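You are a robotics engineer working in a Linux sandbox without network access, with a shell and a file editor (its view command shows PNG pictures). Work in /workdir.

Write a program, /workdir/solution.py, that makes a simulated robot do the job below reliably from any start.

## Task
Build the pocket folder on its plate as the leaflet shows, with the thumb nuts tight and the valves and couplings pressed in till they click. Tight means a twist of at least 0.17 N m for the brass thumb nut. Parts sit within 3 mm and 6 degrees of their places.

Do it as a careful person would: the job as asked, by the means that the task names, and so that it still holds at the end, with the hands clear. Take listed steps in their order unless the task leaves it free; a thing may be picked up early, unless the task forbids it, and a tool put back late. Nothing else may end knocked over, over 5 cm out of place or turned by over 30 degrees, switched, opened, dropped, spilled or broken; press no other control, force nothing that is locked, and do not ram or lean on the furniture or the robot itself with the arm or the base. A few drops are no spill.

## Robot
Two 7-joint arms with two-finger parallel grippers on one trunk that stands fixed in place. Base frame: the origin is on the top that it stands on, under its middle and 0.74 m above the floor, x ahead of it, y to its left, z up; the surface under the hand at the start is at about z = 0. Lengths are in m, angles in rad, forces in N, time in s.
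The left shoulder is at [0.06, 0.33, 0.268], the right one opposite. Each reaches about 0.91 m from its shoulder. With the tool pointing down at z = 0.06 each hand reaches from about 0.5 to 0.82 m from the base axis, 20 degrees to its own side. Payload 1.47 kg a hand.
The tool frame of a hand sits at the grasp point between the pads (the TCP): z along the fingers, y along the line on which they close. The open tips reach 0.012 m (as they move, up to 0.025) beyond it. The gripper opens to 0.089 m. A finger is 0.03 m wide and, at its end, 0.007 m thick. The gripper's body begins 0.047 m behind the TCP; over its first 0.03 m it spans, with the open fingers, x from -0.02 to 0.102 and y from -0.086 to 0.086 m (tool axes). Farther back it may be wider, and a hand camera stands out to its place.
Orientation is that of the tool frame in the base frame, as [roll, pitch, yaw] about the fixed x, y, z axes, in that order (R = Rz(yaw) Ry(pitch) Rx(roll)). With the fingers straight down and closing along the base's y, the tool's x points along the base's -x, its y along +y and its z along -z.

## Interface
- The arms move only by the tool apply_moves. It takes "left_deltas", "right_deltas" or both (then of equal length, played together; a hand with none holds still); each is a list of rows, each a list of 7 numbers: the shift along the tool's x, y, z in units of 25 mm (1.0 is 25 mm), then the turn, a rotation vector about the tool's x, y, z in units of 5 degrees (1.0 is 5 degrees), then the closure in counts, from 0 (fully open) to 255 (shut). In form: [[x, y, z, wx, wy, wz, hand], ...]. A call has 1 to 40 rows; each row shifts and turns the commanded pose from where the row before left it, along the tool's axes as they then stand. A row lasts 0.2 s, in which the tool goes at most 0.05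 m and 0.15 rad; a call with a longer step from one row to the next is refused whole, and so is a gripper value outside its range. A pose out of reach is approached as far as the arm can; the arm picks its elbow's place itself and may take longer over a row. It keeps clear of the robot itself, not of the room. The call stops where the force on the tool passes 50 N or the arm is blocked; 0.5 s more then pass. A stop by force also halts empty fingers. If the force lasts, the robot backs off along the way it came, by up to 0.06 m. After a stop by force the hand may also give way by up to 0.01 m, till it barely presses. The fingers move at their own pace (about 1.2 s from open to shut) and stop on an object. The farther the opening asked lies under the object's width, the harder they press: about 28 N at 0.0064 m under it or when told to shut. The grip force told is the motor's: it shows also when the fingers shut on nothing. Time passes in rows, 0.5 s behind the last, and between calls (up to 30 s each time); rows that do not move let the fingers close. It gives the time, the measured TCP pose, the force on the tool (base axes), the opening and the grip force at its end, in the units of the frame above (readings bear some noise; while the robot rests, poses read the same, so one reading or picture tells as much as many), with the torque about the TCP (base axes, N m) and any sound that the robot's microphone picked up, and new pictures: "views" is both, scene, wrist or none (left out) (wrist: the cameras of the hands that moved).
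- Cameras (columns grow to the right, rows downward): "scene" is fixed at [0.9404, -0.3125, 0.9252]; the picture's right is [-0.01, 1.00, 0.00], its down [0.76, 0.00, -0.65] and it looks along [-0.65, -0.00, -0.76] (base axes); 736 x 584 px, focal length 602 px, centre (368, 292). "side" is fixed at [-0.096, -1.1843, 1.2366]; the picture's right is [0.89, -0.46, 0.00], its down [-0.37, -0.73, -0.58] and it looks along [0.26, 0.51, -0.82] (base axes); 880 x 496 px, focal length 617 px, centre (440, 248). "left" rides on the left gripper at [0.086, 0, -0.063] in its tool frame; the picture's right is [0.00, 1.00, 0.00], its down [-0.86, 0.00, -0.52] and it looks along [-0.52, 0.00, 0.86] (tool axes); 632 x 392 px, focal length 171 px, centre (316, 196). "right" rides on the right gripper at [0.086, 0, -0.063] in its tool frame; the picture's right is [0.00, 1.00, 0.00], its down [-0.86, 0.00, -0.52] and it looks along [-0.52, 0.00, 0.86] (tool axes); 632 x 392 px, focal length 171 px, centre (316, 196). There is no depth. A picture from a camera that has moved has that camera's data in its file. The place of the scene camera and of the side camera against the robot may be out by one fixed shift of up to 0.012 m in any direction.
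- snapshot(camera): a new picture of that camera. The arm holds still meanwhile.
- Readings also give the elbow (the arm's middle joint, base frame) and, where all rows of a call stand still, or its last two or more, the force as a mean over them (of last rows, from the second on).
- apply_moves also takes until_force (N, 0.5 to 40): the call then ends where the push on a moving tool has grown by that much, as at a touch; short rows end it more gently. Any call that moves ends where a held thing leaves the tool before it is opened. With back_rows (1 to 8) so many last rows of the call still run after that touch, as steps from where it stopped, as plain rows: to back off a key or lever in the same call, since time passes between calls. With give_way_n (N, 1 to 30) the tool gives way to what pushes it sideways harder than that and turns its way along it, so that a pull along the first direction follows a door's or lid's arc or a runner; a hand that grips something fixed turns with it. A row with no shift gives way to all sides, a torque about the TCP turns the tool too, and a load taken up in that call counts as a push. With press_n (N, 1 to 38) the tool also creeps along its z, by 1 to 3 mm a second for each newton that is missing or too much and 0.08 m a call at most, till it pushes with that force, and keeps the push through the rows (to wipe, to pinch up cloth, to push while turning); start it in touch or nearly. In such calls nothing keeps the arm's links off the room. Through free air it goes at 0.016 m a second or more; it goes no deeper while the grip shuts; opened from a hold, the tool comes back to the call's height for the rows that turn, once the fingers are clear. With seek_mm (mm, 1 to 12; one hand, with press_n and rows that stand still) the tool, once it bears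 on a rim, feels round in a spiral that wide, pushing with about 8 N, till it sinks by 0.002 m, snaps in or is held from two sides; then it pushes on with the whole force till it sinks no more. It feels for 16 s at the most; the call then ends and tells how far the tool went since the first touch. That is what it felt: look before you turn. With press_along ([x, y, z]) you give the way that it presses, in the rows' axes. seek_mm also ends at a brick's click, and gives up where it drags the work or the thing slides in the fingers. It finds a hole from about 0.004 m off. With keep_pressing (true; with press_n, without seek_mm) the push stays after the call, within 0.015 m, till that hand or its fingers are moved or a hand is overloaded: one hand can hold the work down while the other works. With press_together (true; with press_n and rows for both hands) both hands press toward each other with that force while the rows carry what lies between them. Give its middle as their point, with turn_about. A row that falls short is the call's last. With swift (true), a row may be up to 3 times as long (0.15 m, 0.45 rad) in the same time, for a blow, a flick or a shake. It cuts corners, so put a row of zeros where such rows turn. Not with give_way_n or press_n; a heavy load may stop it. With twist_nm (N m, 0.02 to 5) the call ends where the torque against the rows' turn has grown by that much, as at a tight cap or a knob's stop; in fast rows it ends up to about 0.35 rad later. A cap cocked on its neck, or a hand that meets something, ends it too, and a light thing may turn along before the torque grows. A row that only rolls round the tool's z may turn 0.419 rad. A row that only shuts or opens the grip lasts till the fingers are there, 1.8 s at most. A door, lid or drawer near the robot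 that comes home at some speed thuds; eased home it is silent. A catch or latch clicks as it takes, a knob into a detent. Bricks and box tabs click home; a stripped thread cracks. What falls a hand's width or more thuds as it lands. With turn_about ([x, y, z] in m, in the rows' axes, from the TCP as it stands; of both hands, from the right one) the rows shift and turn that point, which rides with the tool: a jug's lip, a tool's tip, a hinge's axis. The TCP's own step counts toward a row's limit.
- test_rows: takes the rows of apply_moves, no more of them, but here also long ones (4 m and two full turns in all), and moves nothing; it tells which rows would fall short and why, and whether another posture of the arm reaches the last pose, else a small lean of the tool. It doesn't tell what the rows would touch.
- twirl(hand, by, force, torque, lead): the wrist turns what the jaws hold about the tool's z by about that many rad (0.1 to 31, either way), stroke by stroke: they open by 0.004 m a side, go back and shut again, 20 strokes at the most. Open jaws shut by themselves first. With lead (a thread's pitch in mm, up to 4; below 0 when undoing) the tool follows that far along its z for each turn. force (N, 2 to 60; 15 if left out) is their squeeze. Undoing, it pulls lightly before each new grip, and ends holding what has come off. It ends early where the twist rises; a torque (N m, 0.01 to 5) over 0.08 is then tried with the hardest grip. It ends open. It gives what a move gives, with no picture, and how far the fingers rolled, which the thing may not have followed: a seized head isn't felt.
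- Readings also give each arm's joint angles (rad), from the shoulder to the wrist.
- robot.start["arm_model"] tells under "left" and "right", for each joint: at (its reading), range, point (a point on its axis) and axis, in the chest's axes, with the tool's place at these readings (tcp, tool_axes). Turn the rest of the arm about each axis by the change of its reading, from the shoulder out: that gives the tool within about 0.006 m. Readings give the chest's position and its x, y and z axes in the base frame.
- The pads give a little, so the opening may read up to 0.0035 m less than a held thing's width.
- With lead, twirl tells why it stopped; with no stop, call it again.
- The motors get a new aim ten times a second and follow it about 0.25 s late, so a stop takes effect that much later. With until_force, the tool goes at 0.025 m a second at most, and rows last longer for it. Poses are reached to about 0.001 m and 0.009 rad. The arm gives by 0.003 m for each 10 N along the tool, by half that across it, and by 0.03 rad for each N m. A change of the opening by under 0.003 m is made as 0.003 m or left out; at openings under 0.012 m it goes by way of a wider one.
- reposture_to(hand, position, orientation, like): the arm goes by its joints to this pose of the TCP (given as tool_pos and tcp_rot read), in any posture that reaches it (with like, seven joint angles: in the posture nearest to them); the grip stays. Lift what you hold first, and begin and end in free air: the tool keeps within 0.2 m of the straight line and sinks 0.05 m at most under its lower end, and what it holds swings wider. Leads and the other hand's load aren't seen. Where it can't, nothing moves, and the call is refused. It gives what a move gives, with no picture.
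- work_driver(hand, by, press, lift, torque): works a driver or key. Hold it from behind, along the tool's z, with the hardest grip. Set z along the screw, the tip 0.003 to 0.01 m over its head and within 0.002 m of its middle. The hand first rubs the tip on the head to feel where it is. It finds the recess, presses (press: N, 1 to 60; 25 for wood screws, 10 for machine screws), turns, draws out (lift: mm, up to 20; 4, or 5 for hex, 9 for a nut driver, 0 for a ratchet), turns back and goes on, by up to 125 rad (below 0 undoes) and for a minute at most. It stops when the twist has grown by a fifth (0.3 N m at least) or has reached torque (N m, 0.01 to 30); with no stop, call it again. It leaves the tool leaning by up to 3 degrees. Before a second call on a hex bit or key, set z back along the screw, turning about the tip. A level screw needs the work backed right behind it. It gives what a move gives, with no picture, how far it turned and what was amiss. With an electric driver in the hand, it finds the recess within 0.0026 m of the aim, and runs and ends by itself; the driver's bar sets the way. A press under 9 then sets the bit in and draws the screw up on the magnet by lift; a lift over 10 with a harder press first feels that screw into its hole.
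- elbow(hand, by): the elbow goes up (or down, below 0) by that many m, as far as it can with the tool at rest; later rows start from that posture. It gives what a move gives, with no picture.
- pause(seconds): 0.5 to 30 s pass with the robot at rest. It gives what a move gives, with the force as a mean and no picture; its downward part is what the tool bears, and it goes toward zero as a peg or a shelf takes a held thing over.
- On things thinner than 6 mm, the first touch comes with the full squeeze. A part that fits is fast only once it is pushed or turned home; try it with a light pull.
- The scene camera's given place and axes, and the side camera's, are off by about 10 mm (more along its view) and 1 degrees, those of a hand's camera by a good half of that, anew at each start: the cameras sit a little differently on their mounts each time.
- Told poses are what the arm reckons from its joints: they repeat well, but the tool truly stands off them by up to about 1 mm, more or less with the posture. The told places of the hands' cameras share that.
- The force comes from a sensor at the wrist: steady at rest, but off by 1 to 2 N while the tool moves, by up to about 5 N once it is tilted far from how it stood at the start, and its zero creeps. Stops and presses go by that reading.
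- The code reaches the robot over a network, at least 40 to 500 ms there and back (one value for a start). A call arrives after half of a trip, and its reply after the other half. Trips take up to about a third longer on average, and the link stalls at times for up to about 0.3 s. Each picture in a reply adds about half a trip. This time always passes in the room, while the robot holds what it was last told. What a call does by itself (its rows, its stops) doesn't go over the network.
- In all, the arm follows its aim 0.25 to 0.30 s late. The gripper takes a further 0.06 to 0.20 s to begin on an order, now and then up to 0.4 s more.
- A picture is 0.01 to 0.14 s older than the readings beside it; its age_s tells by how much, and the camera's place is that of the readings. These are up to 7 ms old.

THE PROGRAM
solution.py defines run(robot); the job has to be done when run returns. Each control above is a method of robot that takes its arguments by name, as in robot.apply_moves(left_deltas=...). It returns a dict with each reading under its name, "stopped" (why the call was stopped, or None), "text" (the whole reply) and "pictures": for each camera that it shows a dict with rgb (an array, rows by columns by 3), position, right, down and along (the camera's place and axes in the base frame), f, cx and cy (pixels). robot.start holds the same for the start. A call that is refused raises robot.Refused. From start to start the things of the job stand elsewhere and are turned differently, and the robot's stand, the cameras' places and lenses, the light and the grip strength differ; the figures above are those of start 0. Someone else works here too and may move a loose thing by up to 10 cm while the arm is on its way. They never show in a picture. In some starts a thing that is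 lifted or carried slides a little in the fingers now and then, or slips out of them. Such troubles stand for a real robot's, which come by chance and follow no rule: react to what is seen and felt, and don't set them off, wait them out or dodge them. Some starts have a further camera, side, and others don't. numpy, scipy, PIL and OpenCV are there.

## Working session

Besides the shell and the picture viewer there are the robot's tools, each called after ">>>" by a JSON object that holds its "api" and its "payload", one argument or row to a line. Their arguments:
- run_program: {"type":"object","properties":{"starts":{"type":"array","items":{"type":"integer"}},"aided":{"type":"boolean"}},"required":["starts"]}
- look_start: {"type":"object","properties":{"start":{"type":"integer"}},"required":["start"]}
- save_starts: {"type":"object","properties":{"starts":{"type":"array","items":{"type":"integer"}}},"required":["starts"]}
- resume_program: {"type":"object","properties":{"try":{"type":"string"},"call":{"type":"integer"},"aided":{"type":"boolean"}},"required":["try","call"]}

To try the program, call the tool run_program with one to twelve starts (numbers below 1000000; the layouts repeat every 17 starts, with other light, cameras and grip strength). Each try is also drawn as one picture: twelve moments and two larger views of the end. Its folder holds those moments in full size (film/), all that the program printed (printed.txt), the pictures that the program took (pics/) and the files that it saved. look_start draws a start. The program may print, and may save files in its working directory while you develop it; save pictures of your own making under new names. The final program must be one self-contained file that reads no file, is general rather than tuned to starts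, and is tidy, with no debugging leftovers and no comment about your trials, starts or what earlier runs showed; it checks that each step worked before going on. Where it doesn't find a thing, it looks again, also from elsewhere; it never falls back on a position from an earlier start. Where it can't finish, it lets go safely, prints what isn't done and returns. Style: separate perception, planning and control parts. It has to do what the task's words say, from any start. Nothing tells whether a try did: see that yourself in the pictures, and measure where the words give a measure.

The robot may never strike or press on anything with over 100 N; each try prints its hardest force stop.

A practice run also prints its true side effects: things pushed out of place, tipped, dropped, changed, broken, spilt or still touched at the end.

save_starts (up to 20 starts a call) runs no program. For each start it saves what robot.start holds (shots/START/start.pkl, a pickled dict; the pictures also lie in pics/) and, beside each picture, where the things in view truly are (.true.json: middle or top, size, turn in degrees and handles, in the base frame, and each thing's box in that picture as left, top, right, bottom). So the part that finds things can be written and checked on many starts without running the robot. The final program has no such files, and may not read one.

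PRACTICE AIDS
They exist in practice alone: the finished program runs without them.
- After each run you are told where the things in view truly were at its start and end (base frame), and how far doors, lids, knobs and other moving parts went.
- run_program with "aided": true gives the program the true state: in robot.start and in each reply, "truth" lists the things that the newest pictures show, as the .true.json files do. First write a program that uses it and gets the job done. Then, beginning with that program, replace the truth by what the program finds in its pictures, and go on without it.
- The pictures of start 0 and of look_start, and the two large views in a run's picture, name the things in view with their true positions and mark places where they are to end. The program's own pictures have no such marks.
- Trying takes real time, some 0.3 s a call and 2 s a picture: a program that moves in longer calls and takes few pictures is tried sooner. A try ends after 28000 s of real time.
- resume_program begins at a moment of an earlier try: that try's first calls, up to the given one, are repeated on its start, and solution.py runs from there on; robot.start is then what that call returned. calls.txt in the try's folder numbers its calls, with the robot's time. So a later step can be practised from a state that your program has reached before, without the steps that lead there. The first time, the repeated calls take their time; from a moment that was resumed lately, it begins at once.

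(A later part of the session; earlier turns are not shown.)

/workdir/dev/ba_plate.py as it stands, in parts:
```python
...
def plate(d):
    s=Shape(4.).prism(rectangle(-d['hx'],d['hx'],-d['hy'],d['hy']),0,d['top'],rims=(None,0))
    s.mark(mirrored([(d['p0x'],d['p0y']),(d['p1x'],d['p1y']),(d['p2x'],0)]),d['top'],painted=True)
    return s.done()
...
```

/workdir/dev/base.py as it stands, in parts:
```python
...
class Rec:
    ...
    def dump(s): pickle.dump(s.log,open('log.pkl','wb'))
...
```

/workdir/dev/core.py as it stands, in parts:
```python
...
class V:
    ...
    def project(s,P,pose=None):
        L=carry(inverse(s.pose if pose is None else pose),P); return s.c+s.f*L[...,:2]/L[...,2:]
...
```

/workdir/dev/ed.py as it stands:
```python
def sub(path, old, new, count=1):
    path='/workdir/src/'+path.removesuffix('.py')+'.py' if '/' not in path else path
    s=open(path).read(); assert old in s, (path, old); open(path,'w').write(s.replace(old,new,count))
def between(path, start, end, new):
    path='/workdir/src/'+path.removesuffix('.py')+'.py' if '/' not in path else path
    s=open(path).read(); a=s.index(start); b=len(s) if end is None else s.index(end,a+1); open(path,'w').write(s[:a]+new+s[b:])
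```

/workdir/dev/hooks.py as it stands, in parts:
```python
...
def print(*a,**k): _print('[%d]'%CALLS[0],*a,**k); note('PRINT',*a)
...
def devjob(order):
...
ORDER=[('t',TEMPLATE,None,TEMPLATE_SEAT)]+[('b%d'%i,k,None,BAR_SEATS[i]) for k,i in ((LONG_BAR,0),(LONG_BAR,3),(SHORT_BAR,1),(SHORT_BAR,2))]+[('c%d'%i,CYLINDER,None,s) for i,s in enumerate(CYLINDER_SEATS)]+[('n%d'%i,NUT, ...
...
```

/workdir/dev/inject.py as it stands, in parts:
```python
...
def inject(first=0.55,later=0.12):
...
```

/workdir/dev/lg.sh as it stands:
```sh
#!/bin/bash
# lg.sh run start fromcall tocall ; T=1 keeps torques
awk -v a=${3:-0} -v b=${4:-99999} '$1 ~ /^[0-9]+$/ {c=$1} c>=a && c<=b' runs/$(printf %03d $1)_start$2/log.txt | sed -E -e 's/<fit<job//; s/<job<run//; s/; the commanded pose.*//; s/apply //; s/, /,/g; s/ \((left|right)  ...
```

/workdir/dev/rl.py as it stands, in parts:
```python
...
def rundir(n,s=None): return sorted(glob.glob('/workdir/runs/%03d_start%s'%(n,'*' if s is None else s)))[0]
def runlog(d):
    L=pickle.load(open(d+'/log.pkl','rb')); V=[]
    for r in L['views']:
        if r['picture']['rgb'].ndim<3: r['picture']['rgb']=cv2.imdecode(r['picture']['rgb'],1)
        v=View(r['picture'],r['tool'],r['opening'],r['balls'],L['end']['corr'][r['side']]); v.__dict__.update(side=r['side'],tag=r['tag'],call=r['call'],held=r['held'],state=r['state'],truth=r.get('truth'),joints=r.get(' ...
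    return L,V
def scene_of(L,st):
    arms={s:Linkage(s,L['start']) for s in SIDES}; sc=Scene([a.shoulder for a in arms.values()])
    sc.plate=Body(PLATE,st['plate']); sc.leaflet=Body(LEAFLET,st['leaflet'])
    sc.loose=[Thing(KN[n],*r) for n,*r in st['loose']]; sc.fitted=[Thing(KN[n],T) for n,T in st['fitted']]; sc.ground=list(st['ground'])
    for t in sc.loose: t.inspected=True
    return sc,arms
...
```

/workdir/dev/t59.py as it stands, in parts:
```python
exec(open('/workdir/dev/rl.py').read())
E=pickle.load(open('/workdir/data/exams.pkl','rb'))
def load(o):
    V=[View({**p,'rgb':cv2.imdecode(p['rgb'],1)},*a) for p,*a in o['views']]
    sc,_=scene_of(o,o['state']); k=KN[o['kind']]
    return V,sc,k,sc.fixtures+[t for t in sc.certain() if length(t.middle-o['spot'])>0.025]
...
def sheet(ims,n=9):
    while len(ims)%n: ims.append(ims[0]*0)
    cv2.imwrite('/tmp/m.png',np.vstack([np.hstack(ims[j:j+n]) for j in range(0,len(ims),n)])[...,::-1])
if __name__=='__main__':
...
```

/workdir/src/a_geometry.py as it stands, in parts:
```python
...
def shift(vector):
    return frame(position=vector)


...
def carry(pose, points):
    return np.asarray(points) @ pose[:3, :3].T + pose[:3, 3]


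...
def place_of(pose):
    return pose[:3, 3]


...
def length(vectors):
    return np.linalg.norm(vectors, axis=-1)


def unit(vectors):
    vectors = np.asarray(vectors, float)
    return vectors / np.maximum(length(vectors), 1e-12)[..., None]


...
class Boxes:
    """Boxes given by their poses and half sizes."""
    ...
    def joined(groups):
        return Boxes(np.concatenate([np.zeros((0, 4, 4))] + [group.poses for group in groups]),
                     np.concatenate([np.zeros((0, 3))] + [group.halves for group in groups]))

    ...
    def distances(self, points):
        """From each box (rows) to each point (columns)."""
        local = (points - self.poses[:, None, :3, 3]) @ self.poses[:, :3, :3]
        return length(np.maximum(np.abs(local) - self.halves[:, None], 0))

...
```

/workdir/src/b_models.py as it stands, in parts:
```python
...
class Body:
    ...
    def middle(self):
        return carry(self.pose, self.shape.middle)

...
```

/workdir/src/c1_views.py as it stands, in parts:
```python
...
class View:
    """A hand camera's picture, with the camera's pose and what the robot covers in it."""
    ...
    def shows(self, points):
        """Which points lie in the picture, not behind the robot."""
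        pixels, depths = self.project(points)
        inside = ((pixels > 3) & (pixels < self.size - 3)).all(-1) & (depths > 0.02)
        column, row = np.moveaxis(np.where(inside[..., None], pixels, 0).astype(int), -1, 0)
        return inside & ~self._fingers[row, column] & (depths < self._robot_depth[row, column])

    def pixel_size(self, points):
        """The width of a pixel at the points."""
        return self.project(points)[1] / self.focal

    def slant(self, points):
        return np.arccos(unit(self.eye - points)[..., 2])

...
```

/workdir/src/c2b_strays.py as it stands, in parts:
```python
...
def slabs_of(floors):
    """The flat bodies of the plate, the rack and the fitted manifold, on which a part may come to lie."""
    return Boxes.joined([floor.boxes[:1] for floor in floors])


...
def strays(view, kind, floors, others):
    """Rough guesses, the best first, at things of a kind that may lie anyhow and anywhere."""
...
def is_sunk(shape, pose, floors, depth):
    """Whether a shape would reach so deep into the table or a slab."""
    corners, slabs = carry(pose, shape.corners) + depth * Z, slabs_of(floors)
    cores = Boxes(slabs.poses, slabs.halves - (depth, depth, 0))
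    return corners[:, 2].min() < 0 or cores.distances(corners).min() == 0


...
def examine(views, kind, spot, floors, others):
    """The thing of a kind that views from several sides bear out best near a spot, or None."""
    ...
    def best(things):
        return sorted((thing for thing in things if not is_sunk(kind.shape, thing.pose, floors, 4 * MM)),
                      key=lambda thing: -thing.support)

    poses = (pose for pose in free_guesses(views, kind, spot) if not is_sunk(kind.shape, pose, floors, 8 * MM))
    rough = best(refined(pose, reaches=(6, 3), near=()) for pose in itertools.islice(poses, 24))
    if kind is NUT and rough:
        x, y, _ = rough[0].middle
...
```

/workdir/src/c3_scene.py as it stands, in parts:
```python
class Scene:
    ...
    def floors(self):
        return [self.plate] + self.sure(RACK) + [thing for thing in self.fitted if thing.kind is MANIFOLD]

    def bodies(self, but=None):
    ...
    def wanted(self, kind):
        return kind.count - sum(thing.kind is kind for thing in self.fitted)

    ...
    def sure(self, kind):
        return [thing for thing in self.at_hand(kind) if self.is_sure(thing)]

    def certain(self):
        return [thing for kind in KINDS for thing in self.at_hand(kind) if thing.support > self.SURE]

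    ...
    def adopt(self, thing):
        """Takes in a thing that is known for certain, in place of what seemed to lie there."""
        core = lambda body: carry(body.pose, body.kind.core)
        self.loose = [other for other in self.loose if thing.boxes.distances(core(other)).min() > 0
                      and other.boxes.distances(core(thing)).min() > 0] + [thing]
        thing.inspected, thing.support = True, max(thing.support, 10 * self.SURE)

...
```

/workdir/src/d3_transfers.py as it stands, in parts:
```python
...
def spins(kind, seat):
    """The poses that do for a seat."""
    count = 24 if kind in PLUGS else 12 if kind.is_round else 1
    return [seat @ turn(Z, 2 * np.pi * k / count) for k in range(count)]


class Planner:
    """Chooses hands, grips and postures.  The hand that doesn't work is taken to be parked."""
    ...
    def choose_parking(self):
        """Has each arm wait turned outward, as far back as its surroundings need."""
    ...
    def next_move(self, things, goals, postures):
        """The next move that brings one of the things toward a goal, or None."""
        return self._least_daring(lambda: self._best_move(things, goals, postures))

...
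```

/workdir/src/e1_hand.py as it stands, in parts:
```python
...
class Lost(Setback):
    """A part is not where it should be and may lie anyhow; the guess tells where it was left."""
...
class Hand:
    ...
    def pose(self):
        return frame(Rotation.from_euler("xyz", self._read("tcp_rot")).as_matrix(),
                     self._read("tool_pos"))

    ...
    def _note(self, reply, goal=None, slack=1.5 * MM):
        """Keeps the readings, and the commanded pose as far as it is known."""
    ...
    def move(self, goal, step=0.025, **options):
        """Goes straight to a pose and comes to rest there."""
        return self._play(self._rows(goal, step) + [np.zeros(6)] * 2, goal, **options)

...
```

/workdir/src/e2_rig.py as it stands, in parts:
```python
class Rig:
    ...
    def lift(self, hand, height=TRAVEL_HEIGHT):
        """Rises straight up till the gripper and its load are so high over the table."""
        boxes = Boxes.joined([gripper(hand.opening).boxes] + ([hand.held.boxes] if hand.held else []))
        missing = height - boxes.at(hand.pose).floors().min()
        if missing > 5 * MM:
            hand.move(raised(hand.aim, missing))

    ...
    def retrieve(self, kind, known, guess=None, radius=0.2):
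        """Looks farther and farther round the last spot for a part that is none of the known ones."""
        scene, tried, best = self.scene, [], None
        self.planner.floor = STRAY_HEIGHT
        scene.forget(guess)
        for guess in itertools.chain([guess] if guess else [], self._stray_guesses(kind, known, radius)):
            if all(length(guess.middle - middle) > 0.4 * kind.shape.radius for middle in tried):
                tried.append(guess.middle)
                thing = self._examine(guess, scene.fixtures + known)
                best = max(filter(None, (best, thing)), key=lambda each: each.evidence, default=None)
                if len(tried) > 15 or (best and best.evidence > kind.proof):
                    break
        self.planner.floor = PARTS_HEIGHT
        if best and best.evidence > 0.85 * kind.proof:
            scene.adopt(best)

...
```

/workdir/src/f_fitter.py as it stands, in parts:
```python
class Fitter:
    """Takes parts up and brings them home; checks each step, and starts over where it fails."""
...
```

```bash
cd /workdir; export OMP_NUM_THREADS=1; cat > dev/t61.py <<'E'
exec(open('/workdir/dev/rl.py').read())
L=pickle.load(open(rundir(41,110)+'/log.pkl','rb'))
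P=np.array([0.401,0.148,0.024]); ims=[]; keep=[]
for j,r in enumerate(L['views']):
    if r['call']<1085: continue
    p=dict(r['picture']); p['rgb']=cv2.imdecode(p['rgb'],1)
    v=View(p,r['tool'],r['opening'],r['balls'],L['end']['corr'][r['side']])
    if v.shows(P[None])[0] and v.pixel_size(P)<2.2*MM and v.slant(P)<56*DEG:
        q=v.project(P)[0]; s=150/(0.08/v.pixel_size(P)); M=np.array([[s,0,75-s*(q[0]-0.5)],[0,s,75-s*(q[1]-0.5)]])
        im=cv2.warpAffine(v.colours,M,(150,150),flags=cv2.INTER_CUBIC).clip(0,255).astype(np.uint8)
        cv2.putText(im,'%d %s %.1f'%(r['call'],'E' if '_examine' in r['tag'] else '',v.pixel_size(P)/MM),(2,12),0,0.45,(255,0,0),1); ims.append(im); keep.append(r)
print(len(ims),[ (r['call'],r['tag']) for r in keep[:4]])
ims=ims[:36]
while len(ims)%9: ims.append(ims[0]*0)
cv2.imwrite('/tmp/m.png',np.vstack([np.hstack(ims[j:j+9]) for j in range(0,len(ims),9)])[...,::-1])
pickle.dump(dict(L,views=keep),open('/workdir/data/v110.pkl','wb'))
E
python dev/t61.py; W=190 dev/lg.sh 41 110 1081 1090
```

```text
56 [(1089, 'look<look_at<_stray_guesses'), (1092, 'look<look_at<_examine'), (1098, 'look<look_at<_examine'), (1101, 'look<look_at<_examine')]
1081 2182s l reach<_take<fit [374.7 510. 27.8] F [-0.8,2.3,-1.6] w 0.0255
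1082 2184s l set_opening<shut_on<squeeze [374.7 510. 27.8] F [-0.8,2.3,-1.5] w 0.0141
1083 2186s l reach<_take<fit [418.6 482.7 59.7] F [-0.6,2.3,-2.0] w 0.0141
1084 2187s l lift<_take<fit [418.4 483.1 112.5] F [-0.9,2.1,-1.9] w 0.0141
1085 2190s l repos travel<arrive<_bring [405.2 195.1 100.2] F [0.3,-0.6,-1.1] w 0.0072 stopped: the held thing left the tool
PRINT valve: the valve slipped out of the fingers
1086 2191s l lift<clear_hands<fit [405.9 196.1 112.5] F [0.5,-0.5,-1.6] w 0.0072
1087 2194s l repos travel<look<look_at [426.9 159.2 112.4] F [-0.6,2.3,-1.1] w 0.0072 q [1.272,0.417,-0.77,1.993,0.003,1.309,2.576]
1088 2195s l look<look_at<_stray_guesses [426.6 159.3 112.2] F [-0.6,2.3,-1.1] w 0.0072
1089 snap left look<look_at<_stray_guesses view 111
 # _examine guess [0.625 0.373 0.007] ev 0.39 -> None
 # strays 0.24@[0.36 0. ] 0.21@[0.28 0.15]
1090 2198s l repos travel<look<look_at [361.2 22.9 129.6] F [0.1,0.3,-1.2] w 0.0072 q [1.421,0.012,-0.627,2.337,0.009,0.796,2.452]
```

View /tmp/m.png

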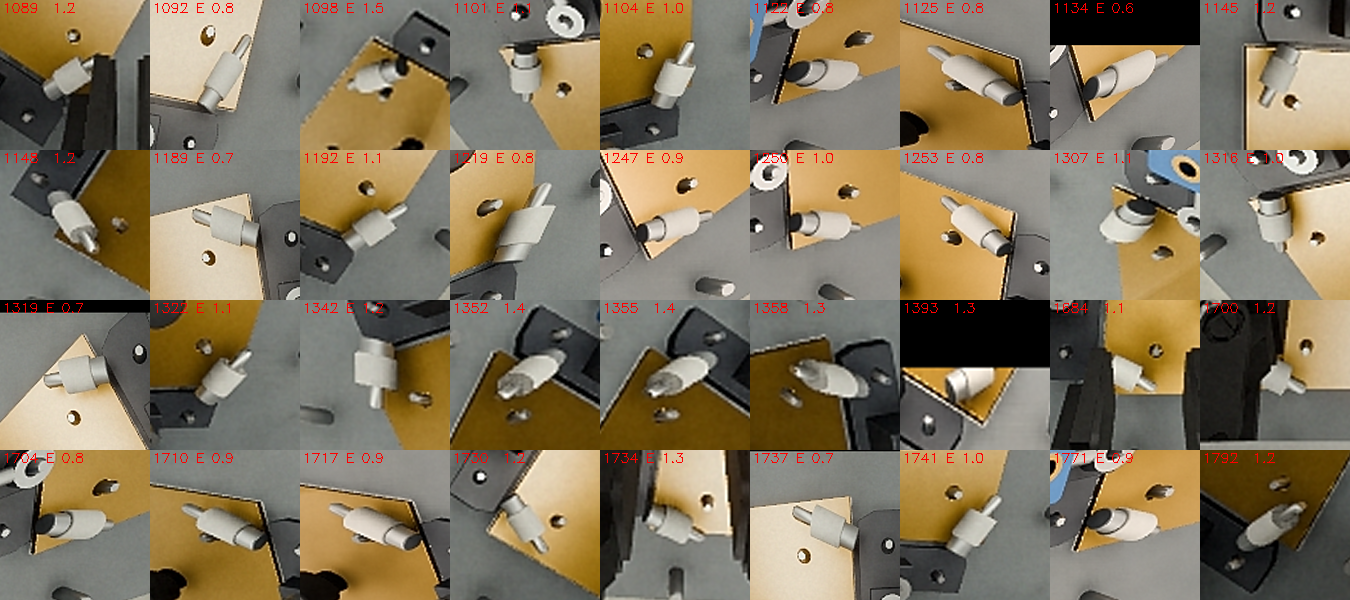

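```bash
cd /workdir; sed -n 1,205p src/b_models.py
```

```text
# =============================================================================
# Models
# =============================================================================

FULL_OPENING = 88.8 * MM
PAD_HALF = 15 * MM
FINGER_BOXES, VISIBLE_BOXES = 4, 8


def pointing(yaw, tilt=0.0):
    """The tool with its camera toward the yaw; with no tilt the fingers point straight down."""
    return turn(Z, yaw) @ turn(X, np.pi) @ turn(Y, tilt)


def tip_reach(opening):
    """How far the fingertips reach beyond the TCP; they swing on 55 mm links."""
    return np.sqrt(55 ** 2 - (opening / MM / 2 - 8.95) ** 2) * MM - 30 * MM


@functools.lru_cache(maxsize=None)
def _gripper(opening_mm):
    half, tip = opening_mm / 2, tip_reach(opening_mm * MM) / MM
    shape = Shape()
    for side in (1, -1):
        shape.block(-15, 15, side * half, side * (half + 7), tip - 12, tip)
        shape.block(-15, 15, side * half, side * (half + 14), tip - 40, tip - 12)
    for side in (1, -1):
        shape.block(-18, 18, side * (half + 4), side * (half + 30), -47, tip - 34)
    wide = max(54, half + 45)
    shape.block(-28, 28, -wide, wide, -80, -45)
    shape.block(-41, 41, -52, 52, -175, -80)
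    shape.block(-66, -35, -20, 20, -119, -71)
    shape.block(35, 100, -12, 12, -168, -88)
    shape.block(-18, 18, -18, 18, -18, 18, at=shift((93, 0, -75)) @ turn(Y, -31 * DEG))
    return shape.done()


def gripper(opening):
    """The gripper in its tool frame: the finger boxes come first, the camera comes last."""
    return _gripper(round(opening / MM * 2) / 2)


# The plate's frame has x toward the leaflet and its origin on the table.
PLATE_TOP = 14
POCKET = mirrored([(88, 66), (-20, 60), (-50, 0)])
KNOB_X = 28.3
BAR_OFFSET, CYLINDER_SPAN = 21, 66


def _fold_frames():
    """For each folded edge of the pocket a frame at its middle, with y pointing outward."""
    frames = []
    for a, b in zip(POCKET, POCKET[1:]):
        frames.append(planar(*(a + b) / 2 * MM, heading(a - b), PLATE_TOP * MM))
    return frames


TEMPLATE_SEAT = planar(KNOB_X * MM, 0, 0, PLATE_TOP * MM)
BAR_SEATS = [fold @ shift((0, BAR_OFFSET * MM, 0)) for fold in _fold_frames()]
CYLINDER_SEATS = [seat @ planar(0, CYLINDER_SPAN * MM, -90 * DEG) for seat in BAR_SEATS]
BAR_HOLES = (32, 20, 20, 32)
MANIFOLD_SEAT = planar(124 * MM, 0, -90 * DEG, PLATE_TOP * MM)
NUT_SEAT = shift((0, 0, 30 * MM))
VALVE_SEAT = shift((33 * MM, 0, 30 * MM))
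RED_SEAT, GREEN_SEAT = shift((-20 * MM, 0, 22 * MM)), shift((20 * MM, 0, 22 * MM))


UNDERSIDE = turn(X, np.pi)


def _plate():
    shape = Shape(4).prism(rectangle(-149, 149, -184, 184), 0, PLATE_TOP, rims=(0, 0))
    shape.mark(mirrored([(88.2, 66.25), (-20.2, 60.2), (-50.35, 0)]), PLATE_TOP, 2, painted=True)
    pins = [((64, y), 3, 9) for y in (36, -36)] + [((124, 48), 3, 15), ((124, -48), 4.5, 15)]
    for seat, hole in zip(BAR_SEATS, BAR_HOLES):
        pins += [(carry(seat, (x * MM, 0, 0))[:2] / MM, 3, 9) for x in (hole, -hole)]
    pins += [(place_of(seat)[:2] / MM, 3, 41) for seat in CYLINDER_SEATS]
    for centre, radius, height in pins:
        shape.prism(circle(radius, centre, 8), PLATE_TOP, PLATE_TOP + height, weight=0)
    return shape.done()


def _template():
    shape = Shape(3).prism(POCKET - (KNOB_X, 0), 0, 2, rims=(0, 0))
    shape.lathe([(7, 2), (7, 10)], rims=(0, 0), weight=0.5)
    shape.lathe([(11, 10), (11, 23), (9.5, 24.5)], rims=(0, 0))
    for y in (36, -36):
        shape.mark(circle(3.6, (64 - KNOB_X, y), 12), 2, 0.5)
    return shape.done()


def _bar(half, hole):
    outline = np.array([(4 - half, -17), (half - 4, -17), (half, -8), (half, 11), (-half, 11),
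                        (-half, -8)])
    shape = Shape().prism(outline, 0, 3, rims=(0, 0))
    shape.prism(rectangle(-11, 11, -11, 11), 3, 15, rims=(None, 0.3))
    shape.lathe([(2.9, 15), (2.9, 25.5), (2, 27)], corners=12, rims=(0, 0), weight=0.5)
    for x in (hole, -hole):
        shape.mark(circle(3.6, (x, 0), 16), 3, 0.6).mark(circle(3.6, (x, 0), 16), 0, at=UNDERSIDE)
    return shape.done()


def _cylinder():
    shape = Shape().prism(rounded(-12.8, 42.9, -15, 15, 2), 0, 30, rims=(0, 0.2))
    shape.lathe([(2.5, 43), (2.5, 58)], corners=12, rims=(None, None), weight=0.4,
                at=shift((0, 0, 19.5)) @ turn(Y, 90 * DEG))
    shape.lathe([(8, 16.5), (8, 23.3)], (CYLINDER_SPAN, 0), rims=(0, 0.5), weight=0.6)
    shape.mark(circle(3.6, (CYLINDER_SPAN, 0), 16), 23.3, 0.6)
    shape.mark(circle(3.6, (CYLINDER_SPAN, 0), 16), -16.5, 0.6, at=UNDERSIDE)
    for hole in (circle(3.6, corners=16), circle(3.25, (33, 0), 16)):
        shape.mark(hole, 30).mark(hole, 0, at=UNDERSIDE)
    for side in (1, -1):
        shape.mark(rectangle(-2.5, 32.5, 7 * side, 22 * side), 15, 0.6, at=turn(X, side * 90 * DEG))
    return shape.mark(circle(5.75, (33, 0)), 30).done()


def _nut():
    shape = Shape(2).lathe([(7, 0), (7, 4)], rims=(0.5, 0.5))
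    shape.lathe([(12.5, 4), (12.5, 14)], corners=32, rims=(0, 0.5))
    hole = circle(2.8, corners=16)
    return shape.mark(hole, 14).mark(hole, 0, at=UNDERSIDE).done()


def _valve():
    shape = Shape().lathe([(1.5, -11), (2.4, -9.5)], corners=12, rims=(0, None), weight=0.3)
    shape.lathe([(2.4, -9.5), (2.4, 0)], corners=12, rims=(None, None))
    shape.lathe([(7, 0), (7, 15.7)], rims=(0.5, 0.5))
    return shape.lathe([(5.4, 15.7), (5.4, 24)], rims=(None, 0.3), weight=0.7).done()


def _coupling():
    shape = Shape(1.2).lathe([(8.7, 0), (8.7, 19.8)], corners=24, rims=(0.3, 0.3))
    profile = [(3, -12.2), (3.85, -11.2), (3.85, 0), (4.8, 19.8), (4.8, 25.2), (3.9, 26.3), (4.8, 28),
               (4, 32.4)]
    for i, rims in ((0, (0, None)), (1, (None, None)), (3, (None, 0.5)), (4, (None, 0.5)),
                    (5, (None, None)), (6, (None, 0))):
        shape.lathe(profile[i:i + 2], corners=16, rims=rims)
    return shape.done()


def _manifold():
    shape = Shape(2).prism(rounded(-62, 62, -15, 15, 3), 0, 22, rims=(0, 1), weight=0.6)
    for x, radius in ((-20, 4.4), (20, 4.4), (-48, 3.5), (48, 5)):
        hole = circle(radius, (x, 0), 16)
        shape.mark(hole, 22).mark(hole, 0, at=UNDERSIDE)
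    return shape.mark(circle(12.45, (-20, 0), 32), 22).mark(circle(12.45, (20, 0), 32), 22).done()


def _rack():
    shape = Shape(3).prism(rounded(-76, 76, -39, 39, 3), 0, 16, rims=(0, 0.3))
    for x in (-54.8, -18.3, 18.3, 54.8):
        shape.mark(circle(4.1, (x, 19.8), 12), 16)
    for x in (-25.4, 25.4):
        shape.mark(circle(5.1, (x, -18.8), 12), 16)
    return shape.done()


def _leaflet():
    """The leaflet on its stand: x points away from the plate, the origin is at its foot."""
    page = shift((0, 0, -2)) @ turn(Z, -90 * DEG) @ turn(X, 60 * DEG)
    shape = Shape(8).prism(rectangle(-209, 209, 10, 308), -3, 0, at=page, weight=0.4, rims=(None, 0))
    for picture in ([(-174.5, 261.5), (-105, 244.5), (-125, 205.5), (-195, 223)],
                    [(-131.2, 95.7), (-40.3, 73.8), (-66, 22.2), (-159.7, 44.7)],
                    rectangle(59, 142, 22, 89)):
        shape.mark(np.array(picture), 0, at=page)
    shape.block(5, 200, -205, 205, 0, 6).block(85, 200, -150, 150, 0, 135)
    return shape.done()


def _foot():
    """The flange on which an arm stands, with its plugs."""
    shape = Shape().block(-92, -40, -28, 28, 15, 56)
    for angle in range(0, 180, 30):
        shape.block(-63, 63, -17, 17, 0, 11, at=turn(Z, angle * DEG))
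    return shape.done()


def _mast_foot():
    """The foot of the mast between the arms, with its motor and bracket."""
    shape = Shape().block(-32, 32, -32, 32, 40, 88).block(-110, 71, -24, 24, 88, 108)
    for angle in range(0, 180, 30):
        shape.block(-47, 47, -12.5, 12.5, 0, 40, at=turn(Z, angle * DEG))
    return shape.done()


def _surroundings():
    """Where furniture may stand round the table, in the frame of the plate at its middle."""
    shape = Shape().block(520, 1500, -1500, 1500, -500, 1500)
    for side in (1, -1):
        shape.block(420, 1500, side * 560, side * 1500, -500, 1500)
        shape.block(-900, 1500, side * 780, side * 1500, -500, 220)
    return shape.done()


PLATE, LEAFLET, FOOT, MAST_FOOT = _plate(), _leaflet(), _foot(), _mast_foot()
SURROUNDINGS = _surroundings()


# Where the pads take a thing that lies as usual, in mm: the point between them, the axis along
# which they close, the width there, how far the hold reaches to either side, and how deep below
# the point the tips should go and may go.
Site = namedtuple("Site", "point axis width reach depth deepest cost", defaults=[0])
```

```bash
cd /workdir; sed -n 253,368p src/b_models.py; cat dev/inject.py; sed -n 80,120p dev/hooks.py
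```

```text
def _row(start, end):
    return np.linspace(start, end, 6)


def _ring(radius, x, z):
    return np.c_[circle(radius, (x, 0), 6), np.full(6, z)]


def _all_round(height, *sizes):
    return [Site((0, 0, height), (x, y, 0), *sizes) for x, y in circle(1, corners=12)[:6]]


def _diameters(width, bottom, top):
    return [Handle((x, y, 0), width, (0, 0, bottom), (0, 0, top)) for x, y in circle(1, corners=12)[:6]]


def _bar_kind(name, half, hole):
    sites = [Site((0, 0, 10), Y, 22, 11, 5, 5.3), Site((0, 0, 10), X, 22, 11, 5, 5.3, 0.3)]
    handles = [Handle(X, 22, (0, -11, 3), (0, 11, 15)), Handle(Y, 22, (-11, 0, 3), (11, 0, 15)),
               Handle(Y, 28, (4 - half, -3, 0), (half - 4, -3, 3))]
    return Kind(name, 2, _bar(half, hole), ["dark"], _row((6 - half, -7, 5), (half - 6, -7, 5)),
                sites, handles, entry=9, ends=[Y])


class PlugKind(Kind):
    """A part that lies on its side and is pushed into its hole stem first.

    On the shoulder of its body stands a narrower neck.  Sizes are given in mm.
    """

    def __init__(self, name, count, shape, tone, radius, shoulder, neck):
        least, most = shape.corners[:, 2].min() / MM, shape.corners[:, 2].max() / MM
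        sites = [Site((0, 0, shoulder / 2), Y, 2 * radius, shoulder / 2, radius - 1.5, radius - 1.5),
                 Site((0, 0, (least + most) / 2), Z, most - least, 2, 5, 5, 3)]
        core = _row((-0.57 * radius, 0, 0.25 * shoulder), (-0.57 * radius, 0, 0.75 * shoulder))
        handles = _diameters(2 * radius, 0, shoulder) \
            + [Handle(Z, most - least, (-0.8, -0.8, (least + most) / 2), (0.8, 0.8, (least + most) / 2))]
        super().__init__(name, count, shape, [tone], core, sites, handles, -least, X, is_round=True,
                         chance=0.3)
        self.shoulder, self.neck = shoulder * MM, neck * MM


RACK = Kind("rack", 1, _rack(), ["wood"], _row((-60, 0, 16), (60, 0, 16)))
TEMPLATE = Kind("template", 1, _template(), ["dark"], _ring(5, 0, 19),
                _all_round(17, 22, 2, 8, 12), _diameters(22, 10, 23), entry=9)
LONG_BAR, SHORT_BAR = _bar_kind("long bar", 48, 32), _bar_kind("short bar", 28, 20)
CYLINDER = Kind("cylinder", 4, _cylinder(), ["blue"], _row((-7, 0, 22), (37, 0, 22)),
                [Site((17, 0, 20), Y, 30, 22, 9, 15)],
                [Handle(Y, 30, (-11, 0, 0), (41, 0, 30)), Handle(Z, 30, (-12, -14, 15), (42, 14, 15))]
                + [Handle(X, 55.7, (15.05, 7.5 * side, 16), (15.05, 13 * side, 30)) for side in (1, -1)],
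                entry=41, ends=[-X])
NUT = Kind("thumb nut", 4, _nut(), ["brass", "light"], _ring(8, 0, 12),
           _all_round(9, 23.5, 2, 5.5, 7), _diameters(23.5, 4, 14) + [Handle(Z, 14, (-5, -5, 7), (5, 5, 7))],
           entry=11, ends=[X], is_round=True)
VALVE = PlugKind("valve", 4, _valve(), "light", 7, 15.7, 10.8)
MANIFOLD = Kind("manifold", 1, _manifold(), ["red"], _ring(8.5, -20, 22),
                [Site((0, 0, 13), Y, 30, 25, 7, 9)],
                [Handle(Y, 30, (-59, 0, 0), (59, 0, 22)), Handle(Z, 22, (-61, -14, 11), (61, 14, 11))],
                entry=15, ends=[X, -X])
COUPLINGS = [PlugKind(f"{tone} coupling", 1, _coupling(), tone, 8.7, 19.8, 9.4) for tone in ("red", "green")]
RED_COUPLING, GREEN_COUPLING = COUPLINGS
PLUGS = [VALVE] + COUPLINGS
KINDS = [RACK, TEMPLATE, LONG_BAR, SHORT_BAR, CYLINDER, NUT, MANIFOLD] + PLUGS


class Body:
    """A shape at a pose."""

    def __init__(self, shape, pose):
        self.shape, self.pose = shape, pose

    @property
    def middle(self):
        return carry(self.pose, self.shape.middle)

    @property
    def boxes(self):
        return self.shape.boxes.at(self.pose)

    @property
    def floor(self):
        return carry(self.pose, self.shape.corners)[:, 2].min()

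    @property
    def top(self):
        return carry(self.pose, self.shape.corners)[:, 2].max()

    def hides(self, eye, points, grown=0.0):
        back = inverse(self.pose)
        return self.shape.hides(carry(back, eye), carry(back, points), grown)


class Thing(Body):
    """A part, with the evidence and pixel size of its best view and the support of all views."""

    def __init__(self, kind, pose, evidence=0.0, pixel=np.inf, support=0.0):
        super().__init__(kind.shape, pose)
        self.kind, self.evidence, self.pixel, self.support = kind, evidence, pixel, support
        self.inspected = pixel < 0.75 * MM

    @property
    def anchor(self):
        return carry(self.pose, self.kind.anchor)

    @property
    def down(self):
        return -self.pose[2, :3]

    @property
    def lean(self):
        """How far it is turned out of the way in which it usually lies."""
        return angle_between(self.down, self.kind.down)

    @property
    def lies_as_usual(self):
        return self.lean < 3 * DEG and self.floor < 3 * MM
# development only: lets parts fall on purpose while they are carried
def inject(first=0.55,later=0.12):
    go=Hand.go_by_joints; grasp=Hand.grasp; fit_=Fitter.fit; S=dict(n=0,armed=False,rnd=None)
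    def f(s,*a): S['n']=0; S['rnd']=S['rnd'] or np.random.default_rng(int(abs(s.scene.plate.pose[0,3])*1e6)); return fit_(s,*a)
    def g(s,*a): grasp(s,*a); S['armed']=S['rnd'].random()<(later if S['n'] else first); S['n']+=1
    def h(s,joints):
        if not (s.held and S['armed']): return go(s,joints)
        rnd=S['rnd']; way=place_of(s.arm.tool(joints)[0])-place_of(s.pose); go(s,s.joints+rnd.uniform(0.05,0.95)*(joints-s.joints)); S['armed']=False
        step=unit(way*(1,1,0))*rnd.uniform(0.002,0.016); row=np.r_[step@s.aim[:3,:3]/0.025,0,0,0]; shut=255*(1-s.asked/FULL_OPENING); op=s.held_width+3*MM; name=s.held.kind.name; s.held=None; s.asked=op
        s._note(s.robot.apply_moves(**{s.side+'_deltas':[[*row,shut]]+[[*row,255*(1-op/FULL_OPENING)]]*3}))
        raise Lost('INJECTED drop of %s at %s'%(name,np.round(place_of(s.pose),3)))
    Hand.go_by_joints,Hand.grasp,Fitter.fit=h,g,f
def only(*names): return devjob([o for o in ORDER if o[0] in names])
KN={k.name:k for k in KINDS}
def resumed(folder,call,body):
    """Rebuilds the rig as it was at a call of an earlier try, then runs body(rig,fitter)."""
    CALLS[0]=call
    def job(robot):
        L=pickle.load(open('/workdir/runs/%s/log.pkl'%folder,'rb')); st=[v['state'] for v in L['views'] if v['call']<=call][-1]; held=[v['held'] for v in L['views'] if v['call']<=call][-1]
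        start={**L['start'],**robot.start}; start['arm_model']=L['start']['arm_model']; start['pictures']={}
        for s in SIDES:
            c=frame(Rotation.from_euler('xyz',start[s+'_tcp_rot']).as_matrix(),start[s+'_tool_pos'])@L['mount'][s]
            start['pictures'][s]=dict(right=c[:3,0],down=c[:3,1],along=c[:3,2],position=c[:3,3])
        robot.start=start; rig=Rig(robot); sc=rig.scene
        sc.plate=Body(PLATE,st['plate']); rig.planner.choose_parking(); rig.planner.floor=PARTS_HEIGHT; sc.leaflet=Body(LEAFLET,st['leaflet'])
        sc.loose=[Thing(KN[n],*r) for n,*r in st['loose']]; sc.fitted=[Thing(KN[n],T) for n,T in st['fitted']]; sc.ground=list(st['ground'])
        for s,h in rig.hands.items(): h.correction=st['corr'][s]
        rig.active=max(SIDES,key=lambda s:np.abs(rig.postures[s]-rig.planner.parked[s]).max()); h=rig.hands[rig.active]
        if held and start[h.side+'_gripper_force']>8 and h.opening>0.005: h.held=Thing(KN[held[0]],held[1]); h.held_width=h.opening; h.asked=h.opening-h.SQUEEZE
        body(rig,Fitter(rig))
    return logged(job)
```

```bash
cd /workdir; export OMP_NUM_THREADS=1; grep -n "floors\b" src/*.py | grep -v c2b_ | cut -c1-150; python - <<'E'
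exec(open('/workdir/dev/ed.py').read())
sub('c3_scene','''        return [self.plate] + self.sure(RACK) + [thing for thing in self.fitted if thing.kind is MANIFOLD]
''','''        """What a fallen part may lie on; a fitted part counts once no loose one can be taken for it."""
        sought = [kind.tones for kind in KINDS if self.wanted(kind)]
        return [self.plate] + self.sure(RACK) + [
            thing for thing in self.fitted
            if thing.kind in (TEMPLATE, MANIFOLD) or not (thing.kind.is_round or thing.kind.tones in sought)]
''')
sub('c2b_strays','''    """The flat bodies of the plate, the rack and the fitted manifold, on which a part may come to lie."""''','''    """The flat main bodies of the things on which a part may come to lie."""''')
sub('c2b_strays','''        return sorted((thing for thing in things if not is_sunk(kind.shape, thing.pose, floors, 4 * MM)),
                      key=lambda thing: -thing.support)

''','''        return sorted((thing for thing in things if not is_sunk(kind.shape, thing.pose, floors, 4 * MM)
                       and (kind not in PLUGS or solids.distances(thing.middle[None]).min() > 2 * MM)),
                      key=lambda thing: -thing.support)

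    solids = Boxes.joined([body.boxes for body in others])
''')
E
cat > dev/t62.py <<'E'
exec(open('/workdir/dev/rl.py').read())
L=pickle.load(open('/workdir/data/v110.pkl','rb')); P=np.array([0.401,0.148,0.024]); V=[]
for r in L['views'][:24]:
    p=dict(r['picture']); p['rgb']=cv2.imdecode(p['rgb'],1)
    v=View(p,r['tool'],r['opening'],r['balls'],L['end']['corr'][r['side']]); V.append(v)
    sc,arms=scene_of(L,r['state']); t=time.time(); others=sc.fixtures+[t for t in sc.certain() if t.kind is not VALVE]
    print(r['call'],' '.join('%.2f%s'%(g.evidence,'*' if length(g.middle-P)<0.012 else '') for g in strays(v,VALVE,sc.floors,others)),' %.1fs'%(time.time()-t))
t=examine([V[1],V[3],V[4]],VALVE,P+0.003,sc.floors,others); print(t.evidence,t.middle,t.down,t.floor)
sc.adopt(t); pl=Planner(sc,arms,r['joints']); pl.choose_parking(); pl.floor=PARTS_HEIGHT
cyl=[c for c in sc.fitted if c.kind is CYLINDER][3]
m=pl.next_move([t],spins(VALVE,cyl.pose@VALVE_SEAT),r['joints']); print(type(m).__name__, m and m.cost)
E
python dev/t62.py
```

```text
src/a_geometry.py:143:    def floors(self):
src/a_geometry.py:147:        return 2 * self.poses[:, 2, 3] - self.floors()
src/c3_scene.py:23:    def floors(self):
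src/d2_paths.py:26:        gaps = np.minimum(boxes.gaps(self.obstacles, self.LIMIT), boxes.floors() - self.floor)
src/d3_transfers.py:99:            lowest = gripper(width).boxes.at(pose @ axes).floors().min()
src/d3_transfers.py:145:    if (boxes.at(pose).floors() < margins).any():
src/d3_transfers.py:268:        rise = max(max(TRAVEL_HEIGHT, top) - space.tool.at(hover).floors().min(), 0) * Z
src/d3_transfers.py:429:        kind, floor = thing.kind, floor_at(self.scene.floors, thing.middle)
src/d3_transfers.py:446:        floor = floor_at(self.scene.floors, thing.middle)
src/e2_rig.py:62:        missing = height - boxes.at(hand.pose).floors().min()
src/e2_rig.py:237:                guesses = [guess for guess in strays(view, kind, scene.floors, scene.fixtures + known)
src/e2_rig.py:257:        return examine(views, guess.kind, guess.middle, self.scene.floors, others) if views else None
src/f_fitter.py:153:        thing = Thing(kind, settled(left, self.scene.floors))
1089 0.56* 0.30 0.24 0.21  0.6s
1092 0.63* 0.35 0.31 0.21  0.7s
1098 0.46* 0.35 0.35 0.30 0.28  0.5s
1101 0.32 0.31 0.27 0.25 0.23 0.21  0.6s
1104 0.71* 0.29  0.6s
1122 0.70* 0.50* 0.38 0.34 0.30 0.28 0.27  0.7s
1125 0.73* 0.53 0.36 0.32 0.30 0.24  0.7s
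1134 0.73* 0.40 0.29 0.21  0.6s
1145 0.36 0.33* 0.22  0.6s
1148 0.72* 0.51 0.37  0.6s
1189 0.64* 0.35 0.27 0.27 0.26  0.7s
1192 0.59* 0.23 0.22 0.21  0.7s
1219 0.67* 0.33 0.29 0.25 0.25 0.23  0.7s
1247 0.66* 0.27 0.25 0.23  0.7s
1250 0.60* 0.37 0.34 0.33 0.26  0.7s
1253 0.69* 0.36 0.25 0.23 0.23  0.6s
1307 0.46 0.39 0.38 0.37 0.30 0.24  0.6s
1316 0.45 0.40 0.31 0.26  0.7s
1319 0.39* 0.37 0.21  0.6s
1322 0.65* 0.29  0.6s
1342 0.57* 0.45 0.33 0.26 0.26 0.25  0.6s
1352 0.73* 0.35  0.5s
1355 0.72* 0.31  0.5s
1358 0.76* 0.36 0.34  0.5s
0.6405383914145334 [0.401  0.1482 0.0234] [ 1.     -0.     -0.0009] 0.016380784971178446
Transfer 3.180601461712727
```

```bash
cd /workdir; cat >> dev/inject.py <<'E'
def inject_on_plate(odds):
    line_up=Fitter._line_up; fit_=Fitter.fit; S=dict(armed=False,rnd=None)
    def f(s,kind,*a):
        S['rnd']=S['rnd'] or np.random.default_rng(int(abs(s.scene.plate.pose[0,3])*1e6)); S['armed']=S['rnd'].random()<odds.get(kind.name.split()[-1],0); return fit_(s,kind,*a)
    def g(s,hand,goal,base=None):
        if not (base and S['armed']): return line_up(s,hand,goal,base)
        S['armed']=False; rnd=S['rnd']; s.rig.lift(hand)
        way=(carry(s.scene.plate.pose,(rnd.uniform(-0.09,0.11),rnd.uniform(-0.11,0.11),0))-place_of(hand.pose))*(1,1,0); way*=min(1,0.11/length(way))
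        hand.move(shift(way)@hand.aim)
        step=unit(way)*rnd.uniform(0.001,0.008); row=np.r_[step@hand.aim[:3,:3]/0.025,0,0,0]; shut=255*(1-hand.asked/FULL_OPENING); op=hand.held_width+3*MM; name=hand.held.kind.name; hand.held=None; hand.asked=op
        hand._note(hand.robot.apply_moves(**{hand.side+'_deltas':[[*row,shut]]+[[*row,255*(1-op/FULL_OPENING)]]*3}))
        raise Lost('INJ %s'%np.round(place_of(hand.pose),2)[:2])
    Fitter._line_up,Fitter.fit=g,f
E
cat > solution.py <<'E'
exec(open('/workdir/dev/hooks.py').read())
exec(open('/workdir/dev/inject.py').read())
inject_on_plate(dict(bar=0.25,cylinder=0.25,nut=0.5,valve=0.5,manifold=0.4,coupling=0.5))
run=devjob(ORDER)
E
sed -n 330,482p src/d3_transfers.py
```

```text
            ends = start and approaches_to_leave(thing.kind, grip, goals, obstacles)
            for side, near in postures.items() if ends else ():
                take = self._station(side, start, load, obstacles, near)
                leave = take and self._stations_for(side, ends, load, obstacles, take.joints)
                if leave:
                    found.append(Transfer(grip.cost + take.cost + leave[0].cost, thing, grip, take, goals))
        return by_cost(found)[0] if found else None

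    def overheads(self, thing, height, opening, postures):
        """The stations at which the fingertips, pointing down, stand so high over a fitted thing's origin."""
        obstacles = self.scene.obstacles(but=thing)
        tool = raised(shift(place_of(thing.pose)), height + tip_reach(opening))
        approaches = [Approach(0, tool @ pointing(yaw), HOVER * Z, opening) for yaw in ALL_YAWS]
        return self._least_daring(lambda: by_cost(
            station for side, near in postures.items()
            for station in self._stations_for(side, approaches, None, obstacles, near)))

    def turnings(self, nut, postures):
        """The stations from which a nut can be turned, each with how far the hand may roll either way."""
        obstacles, opening = self.scene.obstacles(but=nut), NUT_WIDTH + 10 * MM
        found = []
        for station in self.overheads(nut, NUT_GRIP, opening, postures):
            space = self.space(station.side, opening, obstacles)
            rolls = np.arange(1, 7) * 0.2
            joints = station.low + np.outer(np.r_[rolls, -rolls], np.eye(7)[6])
            gaps = space.tool.at(space.arm.tool(joints)).gaps(obstacles, space.LIMIT)
            free = (space.arm_room(joints) > 3 * MM) & (np.abs(joints[:, 6]) < 2.8) \
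                & (gaps.reshape(len(joints), -1)[:, :FINGER_BOXES].min(1) > MM) \
                & (gaps.reshape(len(joints), -1)[:, FINGER_BOXES:].min(1) > 8 * MM)
            roll = 0.2 * np.cumprod(free.reshape(2, -1).all(0)).sum()
            found += [(station.cost + 1.5 / roll, station, roll)] if roll else []
        return [option[1:] for option in by_cost(found)]

    def resting_places(self, kind, down, but=None, count=5):
        """For each of the best free spots on the table, the frames there in which a thing may rest."""
        points, room = self.scene.free_spots(but)
        reach = np.min([np.abs(length(points[:, :2] - arm.shoulder[:2]) - 0.4)
                        for arm in self.arms.values()], 0)
        score = np.minimum(room - kind.shape.radius, 0.1) - 0.25 * reach \
            - 0.05 * length(points - place_of(self.scene.plate.pose))
        boxes, obstacles = kind.shape.boxes.at(kind.resting(down)), self.scene.obstacles(but)
        for index in np.argsort(-score)[:150]:
            places = [planar(*points[index, :2], yaw) for yaw in ALL_YAWS]
            places = [place for place in places if count and score[index] > -np.inf
                      and boxes.at(place).gaps(obstacles, 0.02).min() > 0.01]
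            if places:
                score[length(points - points[index]) < 0.1] = -np.inf
                count -= 1
                yield places

    def _relay(self, thing, grips, down, onward, postures, worth=np.inf, drop=0.0):
        """A transfer that lays a thing where the onward way costs less than worth, or None.

        The thing may be let go so far above the table.
        """
        kind, obstacles = thing.kind, self.scene.obstacles(but=thing)
        options = {thing: [grip for grip in grips if approach_to_take(thing, grip, obstacles)]}

        def to(places, enough):
            goals = [place @ rest for place in places for rest in kind.rests(down)]
            plan = self.transfer(options, [raised(goal, drop) for goal in goals], postures, enough)
            return plan and plan._replace(goals=goals)

        for places in self.resting_places(kind, down, but=thing) if options[thing] else ():
            if to(places, 1):
                ranked = by_cost((onward(Thing(kind, place @ kind.resting(down))), place) for place in places)
                ranked = [place for cost, place in ranked if cost < worth]
                for count in (2, len(ranked)) if ranked else ():
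                    plan = to(ranked[:count], 4)
                    if plan and plan.cost < worth:
                        return plan
        return None

    def _cost(self, laid, original, grips, goals, postures):
        plan = self.transfer({laid: grips}, goals, postures, 2, original)
        return plan.cost if plan else np.inf

    def _onward(self, things, goals, postures):
        """For things that lie about as usual the straight transfer, or else a relay."""
        straight = self.transfer({thing: usual_grips(thing.kind) for thing in things}, goals, postures)
        if straight and straight.cost < self.AWKWARD:
            return straight
        self.dead_ends += [thing.pose for thing in things]
        for thing in things:
            grips = usual_grips(thing.kind)

            def onward(laid):
                if min(distance_between(laid.pose, pose) for pose in self.dead_ends) < 0.012:
                    return np.inf
                return self._cost(laid, thing, grips, goals, postures)

            plan = self._relay(thing, grips, thing.kind.down, onward, postures,
                               straight.cost - 1.5 if straight else np.inf)
            if plan:
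                return plan
        return straight

    def _righting(self, thing, postures):
        """A transfer that lays a thing in the open, as it usually lies or on the way to that."""
        kind, floor = thing.kind, floor_at(self.scene.floors, thing.middle)
        usual = [raised(rest, DROP) for rest in kind.rests(kind.down)]
        for down, goes_on in way_stations(thing):
            further = list(free_grips(Thing(kind, kind.resting(down)), 0, kind.down)) if goes_on else []

            def onward(laid):
                goals = [planar(*laid.middle[:2], yaw) @ rest for rest in usual for yaw in ALL_YAWS]
                return self._cost(laid, thing, further, goals, postures) if goes_on else 0

            plan = self._relay(thing, free_grips(thing, floor, down), down, onward, postures, drop=DROP)
            if plan:
                return plan
        return None

    def _shove(self, thing, postures):
        """A push that brings a thing out of a tight place to where it can be gripped, or None."""
        kind, obstacles, ways = thing.kind, self.scene.obstacles(but=thing), []
        floor = floor_at(self.scene.floors, thing.middle)
        grips = [grip for down, _ in way_stations(thing) for grip in free_grips(thing, floor, down)]
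        grips = grips[::len(grips) // 16 + 1]

        def freedom(way):
            moved = Thing(kind, shift(way) @ thing.pose)
            return np.mean([bool(approach_to_take(moved, grip, obstacles)) for grip in grips] or 0)

        least, now = min(thing.boxes.at(shift(2 * MM * Z)).gaps(obstacles, MM).min(), 0) - MM, freedom(0 * Z)
        for (x, y), distance in itertools.product(circle(1, corners=24), (0.02, 0.035, 0.05)):
            way = distance * np.array([x, y, 0])
            swept = thing.boxes.at([shift(share * way + 2 * MM * Z) for share in np.linspace(0.2, 1, 5)])
            if swept.gaps(obstacles, MM).min() > least and freedom(way) > now:
                ways.append((20 * distance - 4 * freedom(way), way))
        self._stations.clear()
        for cost, way in by_cost(ways):
            approaches = by_cost(approaches_to_push(thing, way, floor, obstacles))
            for station in by_cost(station for side, near in postures.items() for station in self._stations_for(
                    side, approaches[:6], None, self.scene.obstacles(), near)):
                if self.arms[station.side].follow(station.low, [shift(way) @ station.approach.pose]) is not None:
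                    return Shove(cost + station.cost, thing, station, way)
        return None

    def next_move(self, things, goals, postures):
        """The next move that brings one of the things toward a goal, or None."""
        return self._least_daring(lambda: self._best_move(things, goals, postures))

    def _best_move(self, things, goals, postures):
        """What lies amiss comes first; a thing is only shoved where it can't be taken."""
        groups = [[thing] for thing in things if not thing.lies_as_usual]
        for group in groups + [[thing for thing in things if thing.lies_as_usual]]:
            move = self._onward([thing for thing in group if thing.lean < 30 * DEG], goals, postures)
            for remedy, thing in itertools.product((self._righting, self._shove), group):
                move = move or remedy(thing, postures)
            if move:
                return move
        return None
```

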